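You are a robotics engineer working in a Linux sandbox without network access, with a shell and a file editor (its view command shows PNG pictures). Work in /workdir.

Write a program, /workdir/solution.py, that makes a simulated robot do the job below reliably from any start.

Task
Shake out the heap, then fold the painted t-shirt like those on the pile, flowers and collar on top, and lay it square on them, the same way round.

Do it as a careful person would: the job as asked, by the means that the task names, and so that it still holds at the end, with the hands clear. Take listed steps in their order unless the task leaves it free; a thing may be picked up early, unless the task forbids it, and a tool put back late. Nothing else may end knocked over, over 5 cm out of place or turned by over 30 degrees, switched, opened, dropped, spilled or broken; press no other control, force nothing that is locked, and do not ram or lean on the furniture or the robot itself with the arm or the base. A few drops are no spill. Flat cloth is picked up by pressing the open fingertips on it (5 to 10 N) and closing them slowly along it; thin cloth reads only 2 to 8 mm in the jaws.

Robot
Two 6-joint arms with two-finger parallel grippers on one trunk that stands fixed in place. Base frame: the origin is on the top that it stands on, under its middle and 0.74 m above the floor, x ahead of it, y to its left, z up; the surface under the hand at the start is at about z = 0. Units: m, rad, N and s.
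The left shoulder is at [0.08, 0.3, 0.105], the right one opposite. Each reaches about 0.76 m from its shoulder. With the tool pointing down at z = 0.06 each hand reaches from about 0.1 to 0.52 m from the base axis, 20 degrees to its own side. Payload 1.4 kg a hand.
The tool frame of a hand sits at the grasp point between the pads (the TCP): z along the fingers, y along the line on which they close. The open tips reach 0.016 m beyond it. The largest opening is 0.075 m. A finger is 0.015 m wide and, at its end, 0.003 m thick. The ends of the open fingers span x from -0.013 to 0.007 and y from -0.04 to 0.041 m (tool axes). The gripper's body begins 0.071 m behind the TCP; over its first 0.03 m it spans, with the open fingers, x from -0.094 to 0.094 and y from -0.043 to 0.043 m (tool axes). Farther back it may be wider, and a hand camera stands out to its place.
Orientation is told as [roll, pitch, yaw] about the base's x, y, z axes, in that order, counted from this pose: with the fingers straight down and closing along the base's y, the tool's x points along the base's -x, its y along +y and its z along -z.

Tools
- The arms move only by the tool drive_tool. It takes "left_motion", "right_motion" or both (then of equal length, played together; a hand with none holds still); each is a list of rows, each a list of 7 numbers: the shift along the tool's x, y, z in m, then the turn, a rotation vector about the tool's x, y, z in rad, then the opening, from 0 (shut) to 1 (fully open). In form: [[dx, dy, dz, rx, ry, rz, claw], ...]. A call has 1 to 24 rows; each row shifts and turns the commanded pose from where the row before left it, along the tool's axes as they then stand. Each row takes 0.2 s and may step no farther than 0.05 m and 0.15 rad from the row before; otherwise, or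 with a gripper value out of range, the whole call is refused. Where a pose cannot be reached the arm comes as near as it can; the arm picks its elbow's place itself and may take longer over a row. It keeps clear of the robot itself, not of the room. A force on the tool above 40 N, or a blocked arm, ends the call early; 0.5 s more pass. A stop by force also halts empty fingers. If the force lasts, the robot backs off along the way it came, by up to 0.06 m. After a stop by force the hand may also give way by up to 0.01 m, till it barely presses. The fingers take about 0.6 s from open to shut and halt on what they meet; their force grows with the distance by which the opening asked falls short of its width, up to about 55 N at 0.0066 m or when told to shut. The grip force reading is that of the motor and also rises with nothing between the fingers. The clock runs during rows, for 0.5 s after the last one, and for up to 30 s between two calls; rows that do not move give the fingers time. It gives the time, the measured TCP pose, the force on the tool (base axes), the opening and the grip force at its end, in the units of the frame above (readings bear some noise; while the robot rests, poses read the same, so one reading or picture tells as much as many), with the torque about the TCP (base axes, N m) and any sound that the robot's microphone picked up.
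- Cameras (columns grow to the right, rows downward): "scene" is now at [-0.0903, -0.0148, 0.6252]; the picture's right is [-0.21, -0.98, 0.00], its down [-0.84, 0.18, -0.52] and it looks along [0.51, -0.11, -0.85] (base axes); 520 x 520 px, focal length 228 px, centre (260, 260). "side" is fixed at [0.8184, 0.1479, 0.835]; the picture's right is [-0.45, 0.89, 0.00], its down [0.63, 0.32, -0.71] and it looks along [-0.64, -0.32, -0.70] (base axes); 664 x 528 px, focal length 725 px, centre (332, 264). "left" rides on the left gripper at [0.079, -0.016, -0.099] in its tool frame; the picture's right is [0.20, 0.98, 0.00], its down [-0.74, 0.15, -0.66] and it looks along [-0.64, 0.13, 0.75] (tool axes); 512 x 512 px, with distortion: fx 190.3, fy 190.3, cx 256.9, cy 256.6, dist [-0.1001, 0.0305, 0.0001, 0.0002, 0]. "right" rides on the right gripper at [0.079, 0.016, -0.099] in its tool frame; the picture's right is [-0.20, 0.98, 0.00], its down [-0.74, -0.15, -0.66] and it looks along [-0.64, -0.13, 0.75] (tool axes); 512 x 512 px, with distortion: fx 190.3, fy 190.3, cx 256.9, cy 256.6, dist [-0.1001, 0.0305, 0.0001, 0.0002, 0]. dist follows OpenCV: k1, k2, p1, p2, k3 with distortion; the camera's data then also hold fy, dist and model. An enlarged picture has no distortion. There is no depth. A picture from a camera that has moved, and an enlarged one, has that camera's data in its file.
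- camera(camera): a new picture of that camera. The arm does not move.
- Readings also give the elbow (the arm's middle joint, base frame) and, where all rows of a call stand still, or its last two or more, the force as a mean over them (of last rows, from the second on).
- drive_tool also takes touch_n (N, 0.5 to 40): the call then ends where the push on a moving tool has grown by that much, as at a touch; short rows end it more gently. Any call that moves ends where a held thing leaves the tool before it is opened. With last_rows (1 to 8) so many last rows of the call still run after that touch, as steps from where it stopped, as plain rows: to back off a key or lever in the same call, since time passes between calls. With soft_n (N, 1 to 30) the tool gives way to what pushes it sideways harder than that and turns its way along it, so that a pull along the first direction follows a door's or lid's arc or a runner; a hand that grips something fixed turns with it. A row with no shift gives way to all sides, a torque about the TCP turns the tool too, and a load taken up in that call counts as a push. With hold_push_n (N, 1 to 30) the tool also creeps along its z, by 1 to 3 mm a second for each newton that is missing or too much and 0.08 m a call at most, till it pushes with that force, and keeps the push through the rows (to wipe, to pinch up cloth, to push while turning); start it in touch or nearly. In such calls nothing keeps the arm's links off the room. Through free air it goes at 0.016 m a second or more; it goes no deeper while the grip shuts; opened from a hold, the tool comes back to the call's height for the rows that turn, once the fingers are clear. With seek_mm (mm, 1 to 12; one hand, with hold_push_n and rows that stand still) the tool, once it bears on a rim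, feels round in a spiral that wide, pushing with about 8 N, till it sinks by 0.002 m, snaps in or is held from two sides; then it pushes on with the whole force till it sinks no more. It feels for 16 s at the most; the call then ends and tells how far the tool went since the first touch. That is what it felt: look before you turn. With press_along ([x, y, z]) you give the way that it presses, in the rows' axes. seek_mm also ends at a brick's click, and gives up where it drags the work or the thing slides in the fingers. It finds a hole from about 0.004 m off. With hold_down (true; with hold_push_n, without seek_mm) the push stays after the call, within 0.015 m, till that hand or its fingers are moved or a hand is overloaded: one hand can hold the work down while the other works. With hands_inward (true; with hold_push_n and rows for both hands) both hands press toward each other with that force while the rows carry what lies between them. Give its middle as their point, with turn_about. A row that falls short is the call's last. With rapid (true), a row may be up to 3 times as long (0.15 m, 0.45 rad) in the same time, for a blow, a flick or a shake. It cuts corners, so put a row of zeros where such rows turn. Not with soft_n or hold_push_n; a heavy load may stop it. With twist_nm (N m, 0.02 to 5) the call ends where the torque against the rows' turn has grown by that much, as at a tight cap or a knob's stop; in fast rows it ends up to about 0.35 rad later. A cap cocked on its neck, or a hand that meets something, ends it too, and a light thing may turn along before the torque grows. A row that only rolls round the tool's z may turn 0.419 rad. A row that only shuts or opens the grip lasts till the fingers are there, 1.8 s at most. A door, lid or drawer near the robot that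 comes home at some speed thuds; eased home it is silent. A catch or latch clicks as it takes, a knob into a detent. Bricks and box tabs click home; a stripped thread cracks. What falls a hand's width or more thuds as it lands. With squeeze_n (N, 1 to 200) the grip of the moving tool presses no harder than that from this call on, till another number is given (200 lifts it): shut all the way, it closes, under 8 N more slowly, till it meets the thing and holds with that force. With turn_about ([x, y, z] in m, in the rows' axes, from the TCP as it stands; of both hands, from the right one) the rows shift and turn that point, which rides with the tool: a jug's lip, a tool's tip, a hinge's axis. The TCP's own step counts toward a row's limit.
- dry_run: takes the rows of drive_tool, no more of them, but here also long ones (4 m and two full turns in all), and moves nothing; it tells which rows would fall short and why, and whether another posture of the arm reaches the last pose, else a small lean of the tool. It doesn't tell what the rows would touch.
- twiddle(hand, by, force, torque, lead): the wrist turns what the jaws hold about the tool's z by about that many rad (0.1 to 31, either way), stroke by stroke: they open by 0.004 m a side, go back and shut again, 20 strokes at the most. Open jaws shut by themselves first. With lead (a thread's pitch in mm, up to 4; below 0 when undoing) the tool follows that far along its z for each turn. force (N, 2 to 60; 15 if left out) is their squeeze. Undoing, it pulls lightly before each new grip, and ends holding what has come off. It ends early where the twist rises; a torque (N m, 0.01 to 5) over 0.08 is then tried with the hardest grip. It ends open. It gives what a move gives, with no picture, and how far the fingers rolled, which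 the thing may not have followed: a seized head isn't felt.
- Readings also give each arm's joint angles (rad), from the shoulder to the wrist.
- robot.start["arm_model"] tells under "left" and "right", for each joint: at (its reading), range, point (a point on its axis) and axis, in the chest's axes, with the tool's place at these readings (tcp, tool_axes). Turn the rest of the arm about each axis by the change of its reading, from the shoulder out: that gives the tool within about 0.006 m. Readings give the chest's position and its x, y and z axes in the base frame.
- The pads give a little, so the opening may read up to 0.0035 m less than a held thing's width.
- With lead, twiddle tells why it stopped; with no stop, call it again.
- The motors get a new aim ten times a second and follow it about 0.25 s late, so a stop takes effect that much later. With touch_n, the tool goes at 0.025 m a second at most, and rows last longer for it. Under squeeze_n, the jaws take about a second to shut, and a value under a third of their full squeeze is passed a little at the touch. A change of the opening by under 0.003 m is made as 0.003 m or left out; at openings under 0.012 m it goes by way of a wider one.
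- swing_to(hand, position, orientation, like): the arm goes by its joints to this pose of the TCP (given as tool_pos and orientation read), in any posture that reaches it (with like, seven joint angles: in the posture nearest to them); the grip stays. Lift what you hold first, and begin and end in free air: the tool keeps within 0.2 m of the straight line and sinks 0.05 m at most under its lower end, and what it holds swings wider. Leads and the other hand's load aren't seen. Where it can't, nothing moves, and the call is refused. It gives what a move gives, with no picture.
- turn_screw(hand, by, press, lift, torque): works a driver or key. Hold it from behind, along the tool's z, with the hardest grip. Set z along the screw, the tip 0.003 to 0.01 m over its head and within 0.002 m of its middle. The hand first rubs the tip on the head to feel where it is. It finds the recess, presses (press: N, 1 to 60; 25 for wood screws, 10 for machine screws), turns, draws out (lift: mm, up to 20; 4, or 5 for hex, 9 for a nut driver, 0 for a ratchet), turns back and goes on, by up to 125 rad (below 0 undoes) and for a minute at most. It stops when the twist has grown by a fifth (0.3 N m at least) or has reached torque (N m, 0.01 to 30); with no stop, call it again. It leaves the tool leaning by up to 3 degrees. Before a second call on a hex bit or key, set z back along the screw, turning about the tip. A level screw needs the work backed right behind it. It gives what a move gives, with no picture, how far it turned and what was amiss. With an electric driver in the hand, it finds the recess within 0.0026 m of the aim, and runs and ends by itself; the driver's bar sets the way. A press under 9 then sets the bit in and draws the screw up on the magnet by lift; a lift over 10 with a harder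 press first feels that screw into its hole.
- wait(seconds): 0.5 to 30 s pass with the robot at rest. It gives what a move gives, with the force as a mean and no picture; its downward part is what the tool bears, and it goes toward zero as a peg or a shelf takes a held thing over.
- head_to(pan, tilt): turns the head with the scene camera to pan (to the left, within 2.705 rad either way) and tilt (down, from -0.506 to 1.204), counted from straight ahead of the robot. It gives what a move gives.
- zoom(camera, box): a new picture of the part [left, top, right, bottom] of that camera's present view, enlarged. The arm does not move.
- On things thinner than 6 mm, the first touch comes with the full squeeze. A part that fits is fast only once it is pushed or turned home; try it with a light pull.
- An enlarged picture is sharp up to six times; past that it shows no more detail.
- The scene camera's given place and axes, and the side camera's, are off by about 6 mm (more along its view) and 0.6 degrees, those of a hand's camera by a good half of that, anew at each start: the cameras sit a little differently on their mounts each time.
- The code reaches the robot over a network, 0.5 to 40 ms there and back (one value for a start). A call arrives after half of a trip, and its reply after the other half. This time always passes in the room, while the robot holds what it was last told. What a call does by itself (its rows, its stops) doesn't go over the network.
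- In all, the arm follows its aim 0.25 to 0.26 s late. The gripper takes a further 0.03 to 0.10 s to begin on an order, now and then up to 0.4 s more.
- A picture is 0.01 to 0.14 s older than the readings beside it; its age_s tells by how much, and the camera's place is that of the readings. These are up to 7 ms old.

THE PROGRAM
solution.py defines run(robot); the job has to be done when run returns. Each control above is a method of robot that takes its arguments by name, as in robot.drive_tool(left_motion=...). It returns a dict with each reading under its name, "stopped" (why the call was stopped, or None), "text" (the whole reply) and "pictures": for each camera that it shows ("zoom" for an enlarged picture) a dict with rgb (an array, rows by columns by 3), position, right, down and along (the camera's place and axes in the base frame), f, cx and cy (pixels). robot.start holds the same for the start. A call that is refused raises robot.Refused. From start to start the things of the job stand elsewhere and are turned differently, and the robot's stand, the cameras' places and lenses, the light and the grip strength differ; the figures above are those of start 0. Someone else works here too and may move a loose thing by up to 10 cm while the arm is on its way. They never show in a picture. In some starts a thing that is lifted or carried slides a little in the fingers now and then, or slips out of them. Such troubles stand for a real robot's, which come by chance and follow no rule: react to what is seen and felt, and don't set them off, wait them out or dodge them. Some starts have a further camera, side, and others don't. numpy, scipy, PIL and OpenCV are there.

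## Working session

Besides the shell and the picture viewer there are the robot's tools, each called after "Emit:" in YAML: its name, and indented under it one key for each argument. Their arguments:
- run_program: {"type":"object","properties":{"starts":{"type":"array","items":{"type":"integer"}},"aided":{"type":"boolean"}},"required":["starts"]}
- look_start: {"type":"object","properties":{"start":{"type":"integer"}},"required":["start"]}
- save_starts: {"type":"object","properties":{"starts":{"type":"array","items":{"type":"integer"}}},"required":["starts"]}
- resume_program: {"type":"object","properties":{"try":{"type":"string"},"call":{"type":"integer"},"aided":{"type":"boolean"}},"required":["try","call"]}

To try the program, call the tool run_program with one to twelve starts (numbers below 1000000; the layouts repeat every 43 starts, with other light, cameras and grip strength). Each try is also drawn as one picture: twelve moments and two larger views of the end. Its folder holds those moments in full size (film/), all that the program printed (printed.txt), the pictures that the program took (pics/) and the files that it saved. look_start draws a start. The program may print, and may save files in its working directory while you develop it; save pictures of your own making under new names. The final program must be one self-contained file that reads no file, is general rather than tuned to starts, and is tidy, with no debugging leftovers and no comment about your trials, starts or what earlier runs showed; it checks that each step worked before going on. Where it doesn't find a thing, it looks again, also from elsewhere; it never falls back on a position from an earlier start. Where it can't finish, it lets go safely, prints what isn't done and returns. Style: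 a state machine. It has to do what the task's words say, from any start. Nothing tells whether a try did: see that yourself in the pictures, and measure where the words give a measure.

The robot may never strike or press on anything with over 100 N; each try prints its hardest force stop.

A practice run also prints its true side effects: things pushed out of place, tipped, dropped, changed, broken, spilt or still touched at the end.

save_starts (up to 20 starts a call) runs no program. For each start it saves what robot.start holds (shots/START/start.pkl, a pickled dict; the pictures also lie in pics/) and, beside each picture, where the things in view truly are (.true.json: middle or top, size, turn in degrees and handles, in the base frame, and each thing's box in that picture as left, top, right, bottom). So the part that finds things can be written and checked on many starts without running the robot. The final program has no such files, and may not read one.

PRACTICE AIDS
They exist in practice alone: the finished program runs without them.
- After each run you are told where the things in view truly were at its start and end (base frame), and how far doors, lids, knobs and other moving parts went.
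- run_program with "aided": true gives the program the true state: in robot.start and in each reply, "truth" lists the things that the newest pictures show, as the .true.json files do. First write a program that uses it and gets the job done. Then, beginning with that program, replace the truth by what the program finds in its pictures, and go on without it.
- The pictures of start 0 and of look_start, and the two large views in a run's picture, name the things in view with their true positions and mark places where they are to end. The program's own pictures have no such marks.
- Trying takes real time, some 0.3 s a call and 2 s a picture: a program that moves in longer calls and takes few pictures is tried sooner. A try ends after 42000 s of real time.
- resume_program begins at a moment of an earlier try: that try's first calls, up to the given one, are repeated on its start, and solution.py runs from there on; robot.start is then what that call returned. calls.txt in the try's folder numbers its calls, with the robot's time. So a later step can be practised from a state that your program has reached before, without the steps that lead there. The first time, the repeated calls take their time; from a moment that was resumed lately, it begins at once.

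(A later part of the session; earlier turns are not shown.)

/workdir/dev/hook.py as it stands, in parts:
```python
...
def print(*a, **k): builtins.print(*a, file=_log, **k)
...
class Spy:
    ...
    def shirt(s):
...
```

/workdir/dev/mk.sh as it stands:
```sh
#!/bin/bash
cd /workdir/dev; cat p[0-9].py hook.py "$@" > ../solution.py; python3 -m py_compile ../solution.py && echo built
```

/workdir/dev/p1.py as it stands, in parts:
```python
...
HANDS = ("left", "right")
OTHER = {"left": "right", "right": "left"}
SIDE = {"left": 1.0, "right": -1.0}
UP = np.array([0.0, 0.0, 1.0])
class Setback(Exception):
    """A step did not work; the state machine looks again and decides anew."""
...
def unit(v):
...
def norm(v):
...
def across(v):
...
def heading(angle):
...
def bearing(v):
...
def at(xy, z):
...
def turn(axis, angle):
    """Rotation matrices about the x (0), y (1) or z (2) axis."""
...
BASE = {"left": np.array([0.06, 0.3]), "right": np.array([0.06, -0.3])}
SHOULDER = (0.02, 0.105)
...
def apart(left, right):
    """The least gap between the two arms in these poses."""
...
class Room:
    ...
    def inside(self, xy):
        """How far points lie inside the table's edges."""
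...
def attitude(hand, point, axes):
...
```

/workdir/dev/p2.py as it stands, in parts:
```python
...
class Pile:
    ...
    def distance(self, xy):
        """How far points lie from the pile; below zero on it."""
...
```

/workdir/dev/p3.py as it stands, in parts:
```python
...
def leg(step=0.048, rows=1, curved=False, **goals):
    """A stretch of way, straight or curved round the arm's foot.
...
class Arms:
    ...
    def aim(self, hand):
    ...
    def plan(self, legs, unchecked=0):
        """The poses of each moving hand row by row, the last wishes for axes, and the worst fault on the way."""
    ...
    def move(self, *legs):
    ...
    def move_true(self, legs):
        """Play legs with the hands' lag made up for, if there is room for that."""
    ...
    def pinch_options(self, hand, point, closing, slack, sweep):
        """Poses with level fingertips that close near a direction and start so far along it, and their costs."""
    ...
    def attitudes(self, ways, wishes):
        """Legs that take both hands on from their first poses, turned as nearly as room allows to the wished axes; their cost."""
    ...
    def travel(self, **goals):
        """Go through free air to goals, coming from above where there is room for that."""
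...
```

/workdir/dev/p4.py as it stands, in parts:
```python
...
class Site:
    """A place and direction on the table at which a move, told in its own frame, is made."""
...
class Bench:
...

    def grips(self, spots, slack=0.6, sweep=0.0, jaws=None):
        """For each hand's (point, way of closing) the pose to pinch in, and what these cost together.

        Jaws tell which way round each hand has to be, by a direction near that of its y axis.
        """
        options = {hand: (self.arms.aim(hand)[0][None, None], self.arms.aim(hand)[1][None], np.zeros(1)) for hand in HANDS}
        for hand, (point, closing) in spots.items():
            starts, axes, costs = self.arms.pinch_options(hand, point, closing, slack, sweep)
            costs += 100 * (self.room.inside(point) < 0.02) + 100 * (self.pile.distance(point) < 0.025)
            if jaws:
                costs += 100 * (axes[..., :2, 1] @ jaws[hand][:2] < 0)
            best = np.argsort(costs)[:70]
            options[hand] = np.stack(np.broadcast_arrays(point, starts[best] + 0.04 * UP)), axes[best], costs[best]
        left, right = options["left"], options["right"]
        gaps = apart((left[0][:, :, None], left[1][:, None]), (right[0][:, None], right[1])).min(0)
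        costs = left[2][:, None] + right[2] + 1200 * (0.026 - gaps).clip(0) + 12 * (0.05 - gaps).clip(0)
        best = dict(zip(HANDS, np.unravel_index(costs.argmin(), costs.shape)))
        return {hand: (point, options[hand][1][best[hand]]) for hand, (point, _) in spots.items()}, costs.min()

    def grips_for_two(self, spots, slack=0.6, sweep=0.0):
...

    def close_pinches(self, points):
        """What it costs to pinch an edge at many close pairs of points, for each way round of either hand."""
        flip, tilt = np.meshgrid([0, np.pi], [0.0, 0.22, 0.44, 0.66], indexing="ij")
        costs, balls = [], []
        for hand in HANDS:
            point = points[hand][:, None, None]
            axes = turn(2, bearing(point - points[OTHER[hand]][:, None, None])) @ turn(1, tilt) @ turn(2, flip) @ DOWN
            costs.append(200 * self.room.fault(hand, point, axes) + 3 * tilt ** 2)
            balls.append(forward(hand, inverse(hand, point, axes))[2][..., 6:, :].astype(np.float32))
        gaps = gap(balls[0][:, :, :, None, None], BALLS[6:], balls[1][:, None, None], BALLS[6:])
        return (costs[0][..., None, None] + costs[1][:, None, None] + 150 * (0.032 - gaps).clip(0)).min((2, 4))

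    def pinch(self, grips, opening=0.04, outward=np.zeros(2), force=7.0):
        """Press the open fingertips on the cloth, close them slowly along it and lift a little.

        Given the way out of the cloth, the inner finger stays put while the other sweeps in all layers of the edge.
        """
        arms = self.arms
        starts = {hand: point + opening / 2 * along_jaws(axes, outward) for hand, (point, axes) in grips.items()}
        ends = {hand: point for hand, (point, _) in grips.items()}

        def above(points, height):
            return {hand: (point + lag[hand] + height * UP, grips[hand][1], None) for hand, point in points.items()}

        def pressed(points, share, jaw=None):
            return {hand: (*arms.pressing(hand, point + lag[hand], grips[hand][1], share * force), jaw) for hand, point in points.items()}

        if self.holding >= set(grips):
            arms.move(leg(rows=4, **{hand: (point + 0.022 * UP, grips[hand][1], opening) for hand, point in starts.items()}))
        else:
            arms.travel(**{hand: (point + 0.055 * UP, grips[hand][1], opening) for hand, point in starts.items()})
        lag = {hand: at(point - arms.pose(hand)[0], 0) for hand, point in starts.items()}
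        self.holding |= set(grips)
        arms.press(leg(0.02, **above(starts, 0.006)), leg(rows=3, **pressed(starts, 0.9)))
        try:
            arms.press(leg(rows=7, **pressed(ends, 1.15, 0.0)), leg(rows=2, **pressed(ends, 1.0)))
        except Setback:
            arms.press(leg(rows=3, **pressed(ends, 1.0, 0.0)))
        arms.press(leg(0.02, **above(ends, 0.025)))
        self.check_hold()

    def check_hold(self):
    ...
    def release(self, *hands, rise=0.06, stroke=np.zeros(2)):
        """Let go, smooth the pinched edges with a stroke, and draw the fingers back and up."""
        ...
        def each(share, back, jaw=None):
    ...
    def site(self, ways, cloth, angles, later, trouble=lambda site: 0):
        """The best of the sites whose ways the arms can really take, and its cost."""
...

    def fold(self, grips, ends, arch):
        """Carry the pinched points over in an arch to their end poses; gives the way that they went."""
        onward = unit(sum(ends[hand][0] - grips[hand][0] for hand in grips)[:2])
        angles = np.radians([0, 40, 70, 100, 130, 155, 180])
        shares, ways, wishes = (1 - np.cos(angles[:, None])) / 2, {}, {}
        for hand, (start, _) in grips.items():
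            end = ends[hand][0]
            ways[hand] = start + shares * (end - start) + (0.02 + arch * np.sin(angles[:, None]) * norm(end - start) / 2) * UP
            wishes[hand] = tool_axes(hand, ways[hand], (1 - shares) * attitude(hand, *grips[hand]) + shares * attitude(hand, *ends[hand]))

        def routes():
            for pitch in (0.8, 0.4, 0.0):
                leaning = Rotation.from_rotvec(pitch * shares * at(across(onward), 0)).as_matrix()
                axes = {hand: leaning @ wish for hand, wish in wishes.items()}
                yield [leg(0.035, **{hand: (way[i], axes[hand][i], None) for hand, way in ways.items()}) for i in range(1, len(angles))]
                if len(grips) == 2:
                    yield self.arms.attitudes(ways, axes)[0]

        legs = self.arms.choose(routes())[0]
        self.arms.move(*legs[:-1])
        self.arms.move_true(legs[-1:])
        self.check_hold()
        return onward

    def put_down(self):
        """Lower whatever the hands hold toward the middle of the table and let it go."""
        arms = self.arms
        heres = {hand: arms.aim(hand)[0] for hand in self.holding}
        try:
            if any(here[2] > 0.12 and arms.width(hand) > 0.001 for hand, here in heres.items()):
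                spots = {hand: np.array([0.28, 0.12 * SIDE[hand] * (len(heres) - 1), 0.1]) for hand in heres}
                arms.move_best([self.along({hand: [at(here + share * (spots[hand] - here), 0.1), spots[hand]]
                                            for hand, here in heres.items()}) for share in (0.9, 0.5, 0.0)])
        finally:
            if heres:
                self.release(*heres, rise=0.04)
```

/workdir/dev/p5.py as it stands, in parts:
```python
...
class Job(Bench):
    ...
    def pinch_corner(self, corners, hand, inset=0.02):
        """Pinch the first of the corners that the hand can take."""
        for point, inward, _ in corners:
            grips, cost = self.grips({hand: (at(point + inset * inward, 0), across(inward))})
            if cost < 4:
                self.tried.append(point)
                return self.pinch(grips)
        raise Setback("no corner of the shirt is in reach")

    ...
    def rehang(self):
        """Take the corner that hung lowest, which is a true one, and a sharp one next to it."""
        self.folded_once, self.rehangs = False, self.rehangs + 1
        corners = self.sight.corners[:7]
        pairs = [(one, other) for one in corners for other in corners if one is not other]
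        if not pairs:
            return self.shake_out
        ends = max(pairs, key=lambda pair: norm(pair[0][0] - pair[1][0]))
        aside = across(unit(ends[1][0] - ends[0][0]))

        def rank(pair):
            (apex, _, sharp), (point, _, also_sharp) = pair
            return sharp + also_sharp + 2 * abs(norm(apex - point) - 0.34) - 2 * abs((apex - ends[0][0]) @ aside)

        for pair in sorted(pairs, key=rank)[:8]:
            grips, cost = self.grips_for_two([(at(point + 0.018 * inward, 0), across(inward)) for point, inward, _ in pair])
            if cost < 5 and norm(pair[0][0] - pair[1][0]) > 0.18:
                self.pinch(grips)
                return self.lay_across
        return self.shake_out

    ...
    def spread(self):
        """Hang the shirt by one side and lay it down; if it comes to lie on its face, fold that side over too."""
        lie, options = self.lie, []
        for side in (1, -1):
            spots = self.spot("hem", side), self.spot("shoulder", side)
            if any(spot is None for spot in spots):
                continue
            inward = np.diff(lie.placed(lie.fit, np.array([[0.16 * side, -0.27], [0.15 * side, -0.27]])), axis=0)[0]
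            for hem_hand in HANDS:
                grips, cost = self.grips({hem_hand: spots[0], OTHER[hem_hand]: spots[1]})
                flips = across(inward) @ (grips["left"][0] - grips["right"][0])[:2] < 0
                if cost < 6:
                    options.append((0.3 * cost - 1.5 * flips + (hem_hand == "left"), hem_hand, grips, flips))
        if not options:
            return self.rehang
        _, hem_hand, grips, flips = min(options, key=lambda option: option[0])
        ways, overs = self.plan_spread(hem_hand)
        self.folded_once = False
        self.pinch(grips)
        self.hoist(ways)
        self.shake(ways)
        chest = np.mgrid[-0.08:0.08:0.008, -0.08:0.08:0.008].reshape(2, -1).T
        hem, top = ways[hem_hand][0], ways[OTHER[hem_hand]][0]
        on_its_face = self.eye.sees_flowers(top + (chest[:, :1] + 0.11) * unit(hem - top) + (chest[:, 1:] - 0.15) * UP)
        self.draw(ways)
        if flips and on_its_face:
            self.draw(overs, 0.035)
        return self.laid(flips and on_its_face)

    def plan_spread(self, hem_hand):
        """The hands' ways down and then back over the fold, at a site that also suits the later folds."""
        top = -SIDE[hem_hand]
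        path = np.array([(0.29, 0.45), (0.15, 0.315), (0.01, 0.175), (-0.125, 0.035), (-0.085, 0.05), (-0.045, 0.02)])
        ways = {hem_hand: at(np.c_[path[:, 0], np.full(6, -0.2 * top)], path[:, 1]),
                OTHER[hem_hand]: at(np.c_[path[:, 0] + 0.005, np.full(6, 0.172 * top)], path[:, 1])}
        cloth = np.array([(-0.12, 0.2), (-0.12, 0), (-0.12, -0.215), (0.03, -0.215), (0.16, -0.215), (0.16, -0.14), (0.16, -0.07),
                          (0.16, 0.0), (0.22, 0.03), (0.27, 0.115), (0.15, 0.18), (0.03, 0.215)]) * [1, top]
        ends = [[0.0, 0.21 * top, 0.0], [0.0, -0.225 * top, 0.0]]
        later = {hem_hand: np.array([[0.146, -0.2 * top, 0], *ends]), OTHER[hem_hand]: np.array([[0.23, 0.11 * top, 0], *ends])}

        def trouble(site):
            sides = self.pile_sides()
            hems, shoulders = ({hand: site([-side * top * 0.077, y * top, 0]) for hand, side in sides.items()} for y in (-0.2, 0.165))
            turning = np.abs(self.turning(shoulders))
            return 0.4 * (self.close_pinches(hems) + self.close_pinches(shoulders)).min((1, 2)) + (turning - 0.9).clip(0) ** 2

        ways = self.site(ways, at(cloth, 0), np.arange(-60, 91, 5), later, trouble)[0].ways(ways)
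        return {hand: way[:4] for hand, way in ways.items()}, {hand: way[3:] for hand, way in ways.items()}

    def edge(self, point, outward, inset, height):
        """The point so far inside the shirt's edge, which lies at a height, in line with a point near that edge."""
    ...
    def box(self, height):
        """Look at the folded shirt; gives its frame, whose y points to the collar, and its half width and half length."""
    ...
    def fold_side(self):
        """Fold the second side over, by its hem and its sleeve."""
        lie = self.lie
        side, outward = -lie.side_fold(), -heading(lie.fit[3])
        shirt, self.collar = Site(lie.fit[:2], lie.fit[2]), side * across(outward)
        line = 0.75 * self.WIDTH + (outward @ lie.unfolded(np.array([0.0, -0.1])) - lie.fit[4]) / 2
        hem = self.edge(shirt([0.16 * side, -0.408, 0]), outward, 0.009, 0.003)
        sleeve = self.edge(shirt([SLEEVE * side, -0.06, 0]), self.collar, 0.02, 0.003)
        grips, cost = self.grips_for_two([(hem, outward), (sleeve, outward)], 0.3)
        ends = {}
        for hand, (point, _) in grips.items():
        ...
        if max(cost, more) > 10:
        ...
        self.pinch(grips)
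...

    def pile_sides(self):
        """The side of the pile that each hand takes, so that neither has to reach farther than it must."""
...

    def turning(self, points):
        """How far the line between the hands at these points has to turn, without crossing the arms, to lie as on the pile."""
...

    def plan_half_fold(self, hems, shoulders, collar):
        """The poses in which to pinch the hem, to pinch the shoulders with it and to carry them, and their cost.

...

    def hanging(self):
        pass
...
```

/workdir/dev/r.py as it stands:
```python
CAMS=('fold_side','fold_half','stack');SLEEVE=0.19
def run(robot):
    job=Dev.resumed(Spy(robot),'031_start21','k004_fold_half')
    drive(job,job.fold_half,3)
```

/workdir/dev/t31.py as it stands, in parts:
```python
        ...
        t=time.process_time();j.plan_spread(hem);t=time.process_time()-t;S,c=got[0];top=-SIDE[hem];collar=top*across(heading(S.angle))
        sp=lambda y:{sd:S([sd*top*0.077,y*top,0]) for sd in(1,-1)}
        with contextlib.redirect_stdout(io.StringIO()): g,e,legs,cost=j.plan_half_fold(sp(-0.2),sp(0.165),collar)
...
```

```bash
cd /workdir/dev; python3 - <<'EOF'
s=open('p4.py').read()
a=s.index('    def grips(self');b=s.index('    def close_pinches(')
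s=s[:a]+'''    def grips(self, *choices, slack=0.6, sweep=0.0):
        """Poses to pinch in and their cost, the best first; a choice gives each hand a point and a way of closing."""
        found = []
        for spots in choices:
            options = {hand: (self.arms.aim(hand)[0][None, None], self.arms.aim(hand)[1][None], np.zeros(1), np.ones(1)) for hand in HANDS}
            for hand, (point, closing) in spots.items():
                starts, axes, costs = self.arms.pinch_options(hand, point, closing, slack, sweep)
                costs += 100 * (self.room.inside(point) < 0.02) + 100 * (self.pile.distance(point) < 0.025)
                best = np.argsort(costs)[:90]
                options[hand] = np.stack(np.broadcast_arrays(point, starts[best] + 0.04 * UP)), axes[best], costs[best], axes[best, :2, 1] @ closing > 0
            left, right = options["left"], options["right"]
            gaps = apart((left[0][:, :, None], left[1][:, None]), (right[0][:, None], right[1])).min(0)
            costs = left[2][:, None] + right[2] + 1200 * (0.026 - gaps).clip(0) + 12 * (0.05 - gaps).clip(0)
            flips = 2 * left[3][:, None] + right[3]
            for flip in np.unique(flips):
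                best = np.unravel_index(np.where(flips == flip, costs, np.inf).argmin(), costs.shape)
                found.append(({hand: (spots[hand][0], options[hand][1][i]) for hand, i in zip(HANDS, best) if hand in spots}, costs[best]))
        return sorted(found, key=lambda each: each[1])

    @staticmethod
    def either_way(*spots):
        return [dict(zip(HANDS, order)) for order in (spots, spots[::-1])]

    def best_course(self, choices, course):
        """Of the ways to pinch, the one that best allows the course to follow; gives it, and the legs of that course."""
        plans = []
        for grips, cost in choices:
            if cost < min(choices[0][1] + 5, 14):
                legs, more = self.arms.attitudes(*course(grips))
                lifted = leg(**{hand: (point + 0.025 * UP, axes, None) for hand, (point, axes) in grips.items()})
                fault = self.arms.plan([lifted, *legs], 1)[2]
                plans += [(cost + 0.25 * more + 300 * fault, grips, legs)] * int(fault < 0.014)
                print('  course', round(cost, 1), round(more, 1), round(fault, 3), [attitude(h, *grips[h]).round(1).tolist() for h in HANDS])
        if not plans:
            raise Setback("the hands have no room for the next move")
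        return min(plans, key=lambda plan: plan[0])[1:]

'''+s[b:]
s=s.replace('''"""What it costs to pinch an edge at many close pairs of points, for each way round of either hand."""''','''"""What it costs to pinch an edge, closing across it, at each of many close pairs of points."""''').replace(".clip(0)).min((2, 4))",".clip(0)).min((1, 2, 3, 4))")
s=s.replace('''        if self.holding >= set(grips):
            arms.move(leg(rows=4, **{hand: (point + 0.022 * UP, grips[hand][1], opening) for hand, point in starts.items()}))
        else:
            arms.travel(''','''        arms.travel(''')
a=s.index('    def fold(self');b=s.index('    def put_down(')
s=s[:a]+'''    def fold(self, choices, target, arch, opening=0.04, outward=np.zeros(2)):
        """Pinch the cloth, carry the pinched points over in an arch to their targets, and let go."""
        angles = np.radians([0, 40, 70, 100, 130, 155, 180])[:, None]
        shares = (1 - np.cos(angles)) / 2
        start = sum(point for point, _ in choices[0][0].values()) / 2
        onward = unit((target(start) - start)[:2])
        leaning = Rotation.from_rotvec(0.8 * shares * at(across(onward), 0)).as_matrix()

        def course(grips):
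            shifts = {hand: target(point) - point for hand, (point, _) in grips.items()}
            return ({hand: grips[hand][0] + shares * shift + (0.02 + arch * np.sin(angles) * norm(shift) / 2) * UP for hand, shift in shifts.items()},
                    {hand: leaning @ axes for hand, (_, axes) in grips.items()})

        grips, legs = self.best_course(choices, course)
        self.pinch(grips, opening, outward)
        self.arms.move(*legs[:-1])
        self.arms.move_true(legs[-1:])
        self.check_hold()
        self.release(*HANDS, stroke=0.022 * onward)

'''+s[b:]
open('p4.py','w').write(s)

s=open('p5.py').read()
s=s.replace("self.grips({hand: (at(point + inset * inward, 0), across(inward))})","self.grips({hand: (at(point + inset * inward, 0), across(inward))})[0]")
s=s.replace("grips, cost = self.grips_for_two([(at(point + 0.018 * inward, 0), across(inward)) for point, inward, _ in pair])","grips, cost = self.grips(*self.either_way(*[(at(point + 0.018 * inward, 0), across(inward)) for point, inward, _ in pair]))[0]")
s=s.replace("self.grips({hem_hand: spots[0], OTHER[hem_hand]: spots[1]})","self.grips({hem_hand: spots[0], OTHER[hem_hand]: spots[1]})[0]")
a=s.index('        def trouble(site):');b=s.index('        ways = self.site(ways, at(cloth, 0)')
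s=s[:a]+'''        def trouble(site):
            hems = [site([side * 0.077, -0.2 * top, 0]) for side in (1, -1)]
            shoulders = {hand: site([-side * top * 0.077, 0.17 * top, 0]) for hand, side in self.pile_sides().items()}
            return (0.2 * np.minimum(*map(self.close_pinches, self.either_way(*hems))) + 0.4 * self.close_pinches(shoulders)
                    + (np.abs(self.turning(shoulders)) - 1.2).clip(0) ** 2)

'''+s[b:]
a=s.index('        grips, cost = self.grips_for_two([(hem, outward)');b=s.index('    def pile_sides(')
s=s[:a]+'''
        def target(point):
            return point + at(2 * (line - point[:2] @ outward) * outward + 0.02 * ((2 * point - hem - sleeve)[:2] @ self.collar) * self.collar, 0)

        self.folded_once = False
        self.fold(self.grips(*self.either_way((hem, outward), (sleeve, outward)), slack=0.3), target, 0.8)
        return self.fold_half

    def end_spots(self, shirt, width, y, bite, height):
        """Where and how to pinch an end of the folded shirt next to its corners, on its frame's -x and x side."""
        outward = np.sign(y) * self.collar
        return [(self.edge(shirt([side * (width - self.INSET), y, 0]), outward, bite, height), outward) for side in (-1, 1)]

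    def fold_half(self):
        """Fold the hem up to a little short of the collar."""
        strip, (width, length) = self.box(0.008)
        choices = self.grips(*self.either_way(*self.end_spots(strip, width, -length, self.HEM_BITE, 0.005)), slack=0.25, sweep=0.023)

        def target(point):
            return point + at((length - self.COLLAR_BITE - (point[:2] - strip.origin) @ self.collar) * self.collar, 0.012)

        self.fold(choices, target, 0.7, 0.046, -self.collar)
        return self.stack

'''+s[b:]
a=s.index('    def plan_half_fold(');b=s.index('    def hanging(')
s=s[:a]+'''    def carry_course(self, grips):
        """The hands' ways and wished axes to lift the folded shirt, turn it in the air and draw it onto the pile."""
        span, middle = (grips["left"][0] - grips["right"][0])[:2], (grips["left"][0] + grips["right"][0]) / 2
        half, top = self.pile.size[1] / 2, self.pile.HEIGHT
        hanging = 2 * half - self.COLLAR_BITE - 0.012
        rising = [middle + at(-back * self.collar, z) for back, z in ((0, 0.025), (0.03, 0.1), (0.09, 0.17), (0.12, top + hanging + 0.04))]
        laying = Site(self.pile.middle, self.pile.angle)([(0, y - half, top + z) for y, z in (
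            (-0.01, hanging + 0.05), (-0.015, hanging), (0.27 * hanging, 0.8 * hanging), (0.65 * hanging, 0.48 * hanging), (hanging - 0.004, 0.022))])
        angle = self.turning({hand: point for hand, (point, _) in grips.items()})
        shares = np.linspace(0, 1, 5 + int(abs(angle) / 0.7))[1:-1]
        middles = np.vstack([rising, rising[-1] + shares[:, None] * (laying[0] - rising[-1]), laying])
        turns = turn(2, angle * np.r_[np.zeros(len(rising)), shares, np.ones(len(laying))])
        ways = {}
        for hand in HANDS:
            points = middles + turns @ at(SIDE[hand] * (span / 2 + 0.003 * unit(span)), 0)
            outward = points[:, :2] - BASE[hand]
            over = (norm(outward) - SHOULDER[0] - np.sqrt(0.757 ** 2 - (points[:, 2] - SHOULDER[1]) ** 2)).clip(0)
            ways[hand] = points - at(outward * (over / norm(outward))[:, None], 0)
        pitches = turn(0, np.r_[np.zeros(len(middles) - len(laying)), np.linspace(0, -0.8, len(laying))])
        turns = turn(2, self.pile.angle) @ pitches @ turn(2, -self.pile.angle) @ turns
        return ways, {hand: turns @ axes for hand, (_, axes) in grips.items()}

    def stack(self):
        """Hang the folded shirt by its shoulders and hem, and lay it on the pile from the fold to the collar."""
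        packet, (width, length) = self.box(0.014)
        spots = self.end_spots(packet, width, length, self.COLLAR_BITE, 0.008)
        choices = self.grips({hand: spots[side < 0] for hand, side in self.pile_sides().items()}, slack=0.2, sweep=0.03)
        grips, legs = self.best_course(choices, self.carry_course)
        self.pinch(grips, 0.06, self.collar)
        self.arms.move(*legs[:-4])
        self.check_hold()
        self.hanging()
        self.arms.move_true(legs[-4:-1])
        self.arms.move_true(legs[-1:])
        self.release(*HANDS, stroke=0.035 * across(heading(self.pile.angle)))
        return self.inspect

'''+s[b:]
open('p5.py','w').write(s)
s=open('t31.py').read()
a=s.index("        sp=lambda y");s=s[:a]+'''        j.collar=collar;sp=lambda y:[(S([sd*top*0.077,y*top,0]),collar*np.sign(y)) for sd in(-1,1)]
        tl=lambda G:[(round(float(np.arccos(-G[h][1][2,2])),1),int(np.degrees(np.arccos(min(abs(G[h][1][:2,1]@collar),1))))) for h in HANDS]
        out=[]
        def pin(g,*a): out.append(tl(g));raise Setback('')
        j.pinch=pin;buf=io.StringIO()
        with contextlib.redirect_stdout(buf):
            try: j.fold(j.grips(*j.either_way(*sp(-0.2)),slack=0.25,sweep=0.023),lambda p:p+at(0.365*collar,0.012),0.7)
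            except Setback as e: out.append(str(e)[:9])
            try: out.append(tl(j.best_course(j.grips({h:sp(0.17)[sd<0] for h,sd in j.pile_sides().items()},slack=0.2,sweep=0.03),j.carry_course)[0]))
            except Setback as e: out.append(str(e)[:9])
        builtins.print(s,hem[0],S.origin.round(2),'dir',int(np.degrees(bearing(collar))),'site %.1f'%c,*out,[' '.join(l.split()[1:4]) for l in buf.getvalue().split('\\n') if l][-1:])
'''
open('t31.py','w').write(s)
EOF
./mk.sh e3.py r.py; python3 t31.py 21 2 3 6 9 10 > a.txt 2>&1 & python3 t31.py 0 1 7 20 11 13 > b.txt 2>&1; wait; cat a.txt b.txt
```

```text
built
21 r [0.3  0.05] dir 105 site 2.0 [(0.6, 59), (0.4, 40)]  [(0.1, 30), (0.5, 70)] ['7.0 14.1 0.0']
21 l [0.32 0.  ] dir -80 site 5.3 [(0.2, 40), (0.4, 69)]  [(0.5, 70), (0.3, 59)] ['8.4 31.6 0.0']
2 r [0.27 0.05] dir 105 site 7.1 [(0.5, 69), (0.2, 59)]  [(0.0, 49), (0.5, 60)] ['6.1 10.4 0.0']
2 l [0.29 0.  ] dir -80 site 8.7 [(0.1, 40), (0.5, 70)]  [(0.5, 59), (0.4, 59)] ['7.9 34.0 0.013']
3 r [0.29 0.03] dir 100 site 5.1 [(0.5, 49), (0.3, 59)]  [(0.2, 50), (0.4, 69)] ['8.5 14.8 0.0']
3 l [0.29 0.02] dir -75 site 10.6 [(0.2, 40), (0.4, 60)]  [(0.5, 79), (0.2, 59)] ['9.3 31.6 0.004']
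6 r [0.29 0.06] dir 110 site 7.1 [(0.6, 59), (0.5, 40)]  [(0.1, 49), (0.6, 70)] ['8.0 5.4 0.0']
6 l [0.3 0. ] dir -80 site 8.4 [(0.3, 40), (0.5, 59)]  [(0.5, 59), (0.4, 59)] ['11.2 26.9 0.009']
9 r [0.29 0.05] dir 105 site 11.2 [(0.6, 70), (0.3, 40)]  [(0.2, 50), (0.4, 70)] ['6.9 9.9 0.0']
9 l [0.29 0.02] dir -75 site 14.1 [(0.2, 40), (0.4, 60)]  [(0.5, 69), (0.3, 59)] ['11.2 30.1 0.0']
10 r [0.27 0.05] dir 105 site 9.0 [(0.5, 69), (0.2, 59)]  [(0.1, 49), (0.5, 60)] ['6.2 5.7 0.0']
10 l [0.29 0.02] dir -75 site 10.8 [(0.2, 40), (0.4, 60)]  [(0.5, 69), (0.3, 59)] ['12.5 25.3 0.0']
0 r [ 0.26 -0.01] dir 90 site 14.5 [(0.5, 59), (0.2, 59)]  [(0.5, 19), (0.4, 50)] ['6.9 11.0 0.003']
0 l [0.27 0.05] dir -65 site 16.3 the hands [(0.4, 40), (0.4, 70)] ['8.6 26.1 0.006']
1 r [ 0.26 -0.01] dir 90 site 15.6 [(0.6, 70), (0.0, 49)]  [(0.0, 29), (0.4, 50)] ['6.9 6.2 0.0']
1 l [0.27 0.05] dir -65 site 16.5 the hands [(0.7, 50), (0.2, 29)] ['8.6 21.2 0.006']
7 r [ 0.26 -0.01] dir 90 site 17.3 [(0.6, 80), (0.3, 49)]  [(0.5, 19), (0.4, 50)] ['6.9 12.1 0.0']
7 l [0.27 0.05] dir -65 site 15.3 the hands [(0.7, 50), (0.2, 29)] ['10.8 8.8 0.005']
20 r [ 0.26 -0.03] dir 70 site 14.3 the hands [(0.5, 19), (0.4, 49)] ['4.5 4.3 0.0']
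20 l [0.26 0.03] dir -70 site 16.5 the hands [(0.6, 59), (0.5, 29)] ['10.2 15.6 0.0']
11 r [0.27 0.06] dir 115 site 10.0 [(0.7, 80), (0.4, 40)]  the hands ['9.2 10.3 0.024']
11 l [0.26 0.02] dir -70 site 9.5 [(0.2, 39), (0.7, 79)]  the hands ['10.0 29.5 0.059']
13 r [0.26 0.05] dir 110 site 9.7 [(0.6, 70), (0.4, 40)]  the hands ['9.6 9.4 0.063']
13 l [0.26 0.02] dir -70 site 11.0 [(0.1, 49), (0.7, 79)]  the hands ['10.0 30.9 0.045']
```

```bash
cd /workdir/dev; wc -l p1.py p2.py p3.py p4.py p5.py e3.py e5.py r.py; cat mk.sh; cat p1.py
```

```text
  258 p1.py
  353 p2.py
  358 p3.py
  277 p4.py
  289 p5.py
   97 e3.py
    3 e5.py
    4 r.py
 1639 total
#!/bin/bash
cd /workdir/dev; cat p[0-9].py hook.py "$@" > ../solution.py; python3 -m py_compile ../solution.py && echo built
"""Shake out a t-shirt, fold it like those on the pile and lay it on them."""
from contextlib import suppress

import cv2
import numpy as np
from scipy import ndimage
from scipy.optimize import least_squares
from scipy.spatial.distance import cdist
from scipy.spatial.transform import Rotation

HANDS = ("left", "right")
OTHER = {"left": "right", "right": "left"}
SIDE = {"left": 1.0, "right": -1.0}
UP = np.array([0.0, 0.0, 1.0])


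class Setback(Exception):
    """A step did not work; the state machine looks again and decides anew."""


# ---------------------------------------------------------------- geometry

def unit(v):
    return np.asarray(v, float) / max(np.linalg.norm(v), 1e-9)


def norm(v):
    return np.linalg.norm(v, axis=-1)


def across(v):
    return np.stack([-v[..., 1], v[..., 0]], -1)


def heading(angle):
    return np.stack([np.cos(angle), np.sin(angle)], -1)


def bearing(v):
    return np.arctan2(v[..., 1], v[..., 0])


def spun(v, angle):
    return v * np.cos(angle)[..., None] + across(v) * np.sin(angle)[..., None]


def wrap(angle):
    return (angle + np.pi) % (2 * np.pi) - np.pi


def at(xy, z):
    xy = np.asarray(xy, float)
    return np.stack(np.broadcast_arrays(xy[..., 0], xy[..., 1], z), -1)


def turn(axis, angle):
    """Rotation matrices about the x (0), y (1) or z (2) axis."""
    angle = np.asarray(angle, float)
    i, j = (axis + 1) % 3, (axis + 2) % 3
    m = np.zeros(angle.shape + (3, 3))
    m[..., axis, axis] = 1
    m[..., i, i] = m[..., j, j] = np.cos(angle)
    m[..., j, i] = np.sin(angle)
    m[..., i, j] = -np.sin(angle)
    return m


def rotvec(start, end):
    return Rotation.from_matrix(start.T @ end).as_rotvec()


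# -------------------------------------------------------------- kinematics
# Poses are those of the point between the fingertips.

DOWN = np.diag([-1.0, 1.0, -1.0])
BASE = {"left": np.array([0.06, 0.3]), "right": np.array([0.06, -0.3])}
SHOULDER = (0.02, 0.105)
UPPER_ARM, FOREARM, FOREARM_BEND, WRIST = 0.264, 0.2522, 0.2402, 0.074
TIP = np.array([0.002, 0.0, 0.016])
WRIST_TO_TIP = np.array([0.044, 0.0, 0.1663]) + TIP
JOINT_LOW = np.array([-2.5, -1.536, 0.5, -1.536, -1.536, -2.059])
JOINT_HIGH = np.array([2.5, 2.059, 3.054, 1.536, 1.536, 2.059])
STIFFNESS = np.array([80.0, 80.0, 80.0, 10.0, 10.0, 10.0])
OPENING = 0.075


def inverse(hand, point, axes):
    """Joint angles for one pose or a stack of them; a straight elbow if too far."""
    wrist = point - axes @ WRIST_TO_TIP
    dx, dy = wrist[..., 0] - BASE[hand][0], wrist[..., 1] - BASE[hand][1]
    swing = np.arctan2(dy, dx)
    m = turn(2, -swing) @ axes
    pitch = (np.arctan2(m[..., 0, 2], m[..., 2, 2]) + 1.2) % (2 * np.pi) - 1.2
    out = np.hypot(dx, dy) - SHOULDER[0] - WRIST * np.sin(pitch)
    up = wrist[..., 2] - SHOULDER[1] - WRIST * np.cos(pitch)
    bend = np.arccos(np.clip((out ** 2 + up ** 2 - UPPER_ARM ** 2 - FOREARM ** 2)
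                             / (2 * UPPER_ARM * FOREARM), -1, 1))
    shoulder = np.arctan2(out, up) - np.arctan2(FOREARM * np.sin(bend), UPPER_ARM + FOREARM * np.cos(bend))
    elbow = bend + FOREARM_BEND
    return np.stack([swing, shoulder, elbow, pitch - shoulder - elbow,
                     -np.arcsin(np.clip(m[..., 1, 2], -1, 1)),
                     np.arctan2(m[..., 1, 0], m[..., 1, 1])], -1)


# Balls wrap each arm from foot to wrist and then the hand: motor, plate, camera stalk, camera, fingers and tips.
HAND = np.array([(-0.046, 0.0, -0.135, 0.036), *[(x, y, -0.092, 0.028) for x in (-0.075, -0.018) for y in (-0.025, 0.025)],
                 (0.035, -0.011, -0.128, 0.016), (0.085, -0.017, -0.125, 0.019), (-0.017, 0.0, -0.056, 0.037), (0.0, 0.0, -0.006, 0.012)])
BALLS = np.r_[0.095, 0.046, 0.035, 0.065, 0.05, 0.05, 0.04, 0.05, 0.038, 0.04, HAND[:, 3]]
# The camera's pole and the plates that the arms stand on.
TRUNK = np.array([(0.0, 0.0, 0.02, 0.085), (-0.01, 0.0, 0.08, 0.065), (-0.025, 0.0, 0.16, 0.055), (-0.04, 0.0, 0.24, 0.04),
                  (-0.055, 0.0, 0.32, 0.035), (0.065, 0.225, 0.0, 0.07), (0.065, -0.225, 0.0, 0.07)])


def forward(hand, q):
    """Fingertip point, tool axes and the middles of the balls that wrap the arm from foot to tip."""
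    swing = q[..., 0]

    def link(length, angle):
        return length * np.stack([np.sin(angle) * np.cos(swing), np.sin(angle) * np.sin(swing), np.cos(angle)], -1)

    fore = q[..., 1] + q[..., 2]
    pitch = fore + q[..., 3]
    axes = turn(2, swing) @ turn(1, pitch) @ turn(0, q[..., 4]) @ turn(2, q[..., 5])
    shoulder = at(BASE[hand], SHOULDER[1]) + link(SHOULDER[0], np.pi / 2 + 0 * swing)
    elbow = shoulder + link(UPPER_ARM, q[..., 1])
    hump = elbow + link(0.04, fore - np.pi / 2)
    end = elbow + link(FOREARM, fore - FOREARM_BEND)
    wrist = end + link(WRIST, pitch)
    tip = wrist + axes @ WRIST_TO_TIP
    balls = [at(BASE[hand], 0.02) + 0 * tip, shoulder, (2 * shoulder + elbow) / 3, (shoulder + 2 * elbow) / 3,
             hump, (2 * hump + end) / 3, (hump + 2 * end) / 3, end, wrist, wrist + link(0.06, pitch - np.pi / 2)]
    return tip, axes, np.concatenate([np.stack(balls, -2), tip[..., None, :] + HAND[:, :3] * [1, SIDE[hand], 1] @ axes.swapaxes(-1, -2)], -2)


def gap(these, their_radii, those, radii):
    """The least gap between two sets of balls."""
    squares = (these ** 2).sum(-1)[..., None] + (those ** 2).sum(-1)[..., None, :] - 2 * these @ those.swapaxes(-1, -2)
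    return (np.sqrt(np.abs(squares)) - (their_radii[:, None] + radii)).min((-1, -2))


def apart(left, right):
    """The least gap between the two arms in these poses."""
    balls = [forward(hand, inverse(hand, *pose))[2] for hand, pose in zip(HANDS, (left, right))]
    return gap(balls[0], BALLS, balls[1], BALLS)


def crowding(left, right):
    """Zero where the two arms keep well clear of each other, else a measure of how near they come."""
    return 1.5 * (0.026 - apart(left, right)).clip(0)


class Room:
    """The table top as four edges, and the walls that stand along some of them."""
    SHELF_DEPTH, SHELF_HEIGHT = 0.115, 0.435

    def __init__(self, normals, offsets, walled):
        self.normals, self.offsets, self.walled = normals, offsets, walled
        self.hemmed_in = {hand: self.from_walls(BASE[hand]) < 0.25 for hand in HANDS}
        self.pile = None

    def from_walls(self, xy):
        return (self.offsets - xy @ self.normals.T)[..., self.walled].min(-1, initial=1.0)

    def inside(self, xy):
        """How far points lie inside the table's edges."""
        return (self.offsets - np.asarray(xy)[..., :2] @ self.normals.T).min(-1)

    def clearance(self, balls):
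        """The least gap between the arm and a wall, or a shelf that the wall may carry."""
        apart = self.offsets[self.walled] - balls[..., 4:, :2] @ self.normals[self.walled].T
        beside, below = apart - self.SHELF_DEPTH, self.SHELF_HEIGHT - balls[..., 4:, 2:]
        shelf = np.where((beside > 0) & (below > 0), np.hypot(beside, below), np.maximum(beside, below))
        return (np.minimum(apart - 0.02, shelf) - BALLS[4:, None]).min((-1, -2), initial=1.0)

    def fault(self, hand, point, axes):
        """Zero where the arm can take a pose in safety, else a measure of what is amiss."""
        q = inverse(hand, point, axes)
        tip, _, balls = forward(hand, q)
        limits = np.maximum(JOINT_LOW + 0.05 - q, q - JOINT_HIGH + 0.05).clip(0).sum(-1)
        limits += self.hemmed_in[hand] * (-q[..., 1]).clip(0)
        low = (BALLS[4:-1] - 0.005 + np.minimum(point[..., 2:], 0) - balls[..., 4:-1, 2]).clip(0).max(-1)
        if self.pile:
            low += (BALLS[7:-2] - self.pile.clearance(balls[..., 7:-2, :])).clip(0).max(-1)
        own = np.minimum(gap(balls[..., 7:, :], BALLS[7:], balls[..., :4, :], BALLS[:4]) - 0.02,
                         gap(balls[..., 4:, :], BALLS[4:], TRUNK[:, :3], TRUNK[:, 3]) - 0.005)
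        outward = point[..., :2] - BASE[hand]
        folded = (0.07 - ((balls[..., 8, :2] - BASE[hand]) * outward).sum(-1) / (norm(outward) + 1e-6)).clip(0)
        return (folded + 0.3 * limits + (norm(tip - point) - 1e-4).clip(0) + low
                + 2 * (0.02 - self.clearance(balls)).clip(0) + (-own).clip(0) + (0.13 - norm(outward)).clip(0))

    def lean(self, hand, point, angles):
        """The attitude leant in or out as little as lets the arm reach the point, and the fault left."""
        angles = np.clip(angles, [-1.2, -1.3, -1.9], [2.2, 1.3, 1.9])
        if self.fault(hand, point, tool_axes(hand, point, angles)) == 0:
            return angles, 0.0
        options = np.tile(angles, (90, 1))
        options[:, 0] = np.linspace(-0.8, 2.0, 90)
        faults = self.fault(hand, point, tool_axes(hand, point, options))
        best = np.argmin(faults * 200 + np.abs(options[:, 0] - angles[0]))
        return options[best], faults[best]

    def lean_along(self, hand, points, angles):
        """The attitudes along a way, leant smoothly in or out where reach and walls demand it."""
        if self.fault(hand, points, tool_axes(hand, points, angles))[1:].max() < 1e-3:
            return angles
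        leans = np.arange(-20, 21) * 0.04
        options = angles[:, None] + leans[:, None] * [1, 0, 0]
        costs = 200 * self.fault(hand, points[:, None], tool_axes(hand, points[:, None], options)) + np.abs(leans)
        costs[0, leans != 0] = np.inf
        costs[-1] *= 20
        change = np.abs(leans[:, None] - leans)
        change = np.where(change < 0.13, 10 * change ** 2, np.inf)
        for i in range(1, len(costs)):
            costs[i] += (costs[i - 1] + change).min(1)
        picks = [costs[-1].argmin()]
        for row in costs[-2::-1]:
            picks.append((row + change[picks[-1]]).argmin())
        return options[np.arange(len(points)), picks[::-1]]


def tool_axes(hand, point, angles):
    """Tool axes from an attitude: outward tilt, sideways tilt and roll in the arm's own plane."""
    angles = np.asarray(angles, float)
    return (turn(2, bearing(np.asarray(point)[..., :2] - BASE[hand])) @ turn(1, np.pi - angles[..., 0])
            @ turn(0, angles[..., 1]) @ turn(2, angles[..., 2]))


def attitude(hand, point, axes):
    m = turn(2, -bearing(np.asarray(point)[..., :2] - BASE[hand])) @ axes
    return np.stack([np.arctan2(m[..., 0, 2], -m[..., 2, 2]), -np.arcsin(np.clip(m[..., 1, 2], -1, 1)),
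                     np.arctan2(m[..., 1, 0], m[..., 1, 1])], -1)


def along_jaws(axes, way):
    """The direction in which the jaws open that is nearer to a level way."""
    return axes[..., 1] * np.sign(axes[..., :2, 1] @ way)[..., None]


class Reach:
    """A table of how hard it is for each hand to bring its fingertips to a point."""
    LOW, STEP, SHAPE = np.array([-0.06, -0.57, 0.0]), np.array([0.025, 0.025, 0.06]), (33, 47, 12)

    def __init__(self, room):
        points = self.LOW + self.STEP * np.moveaxis(np.indices(self.SHAPE), 0, -1)
        self.costs = {}
        for hand in HANDS:
            costs = np.full(self.SHAPE, 10.0)
            for tilt in np.arange(-0.64, 1.9, 0.08):
                axes = tool_axes(hand, points, [tilt, 0, 0])
                awkward = 1.5 * (abs(tilt) - 0.3 - 4 * points[..., 2]).clip(0)
                hopeful = (costs > awkward) & (inverse(hand, points, axes)[..., 3] < JOINT_HIGH[3])
                faults = room.fault(hand, points[hopeful], axes[hopeful])
                costs[hopeful] = np.minimum(costs[hopeful], awkward[hopeful] + 100 * faults)
            self.costs[hand] = costs

    def cost(self, hand, points):
        cells = np.moveaxis((points - self.LOW) / self.STEP, -1, 0)
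        return ndimage.map_coordinates(self.costs[hand], cells.reshape(3, -1), order=1, cval=10).reshape(cells.shape[1:])
```

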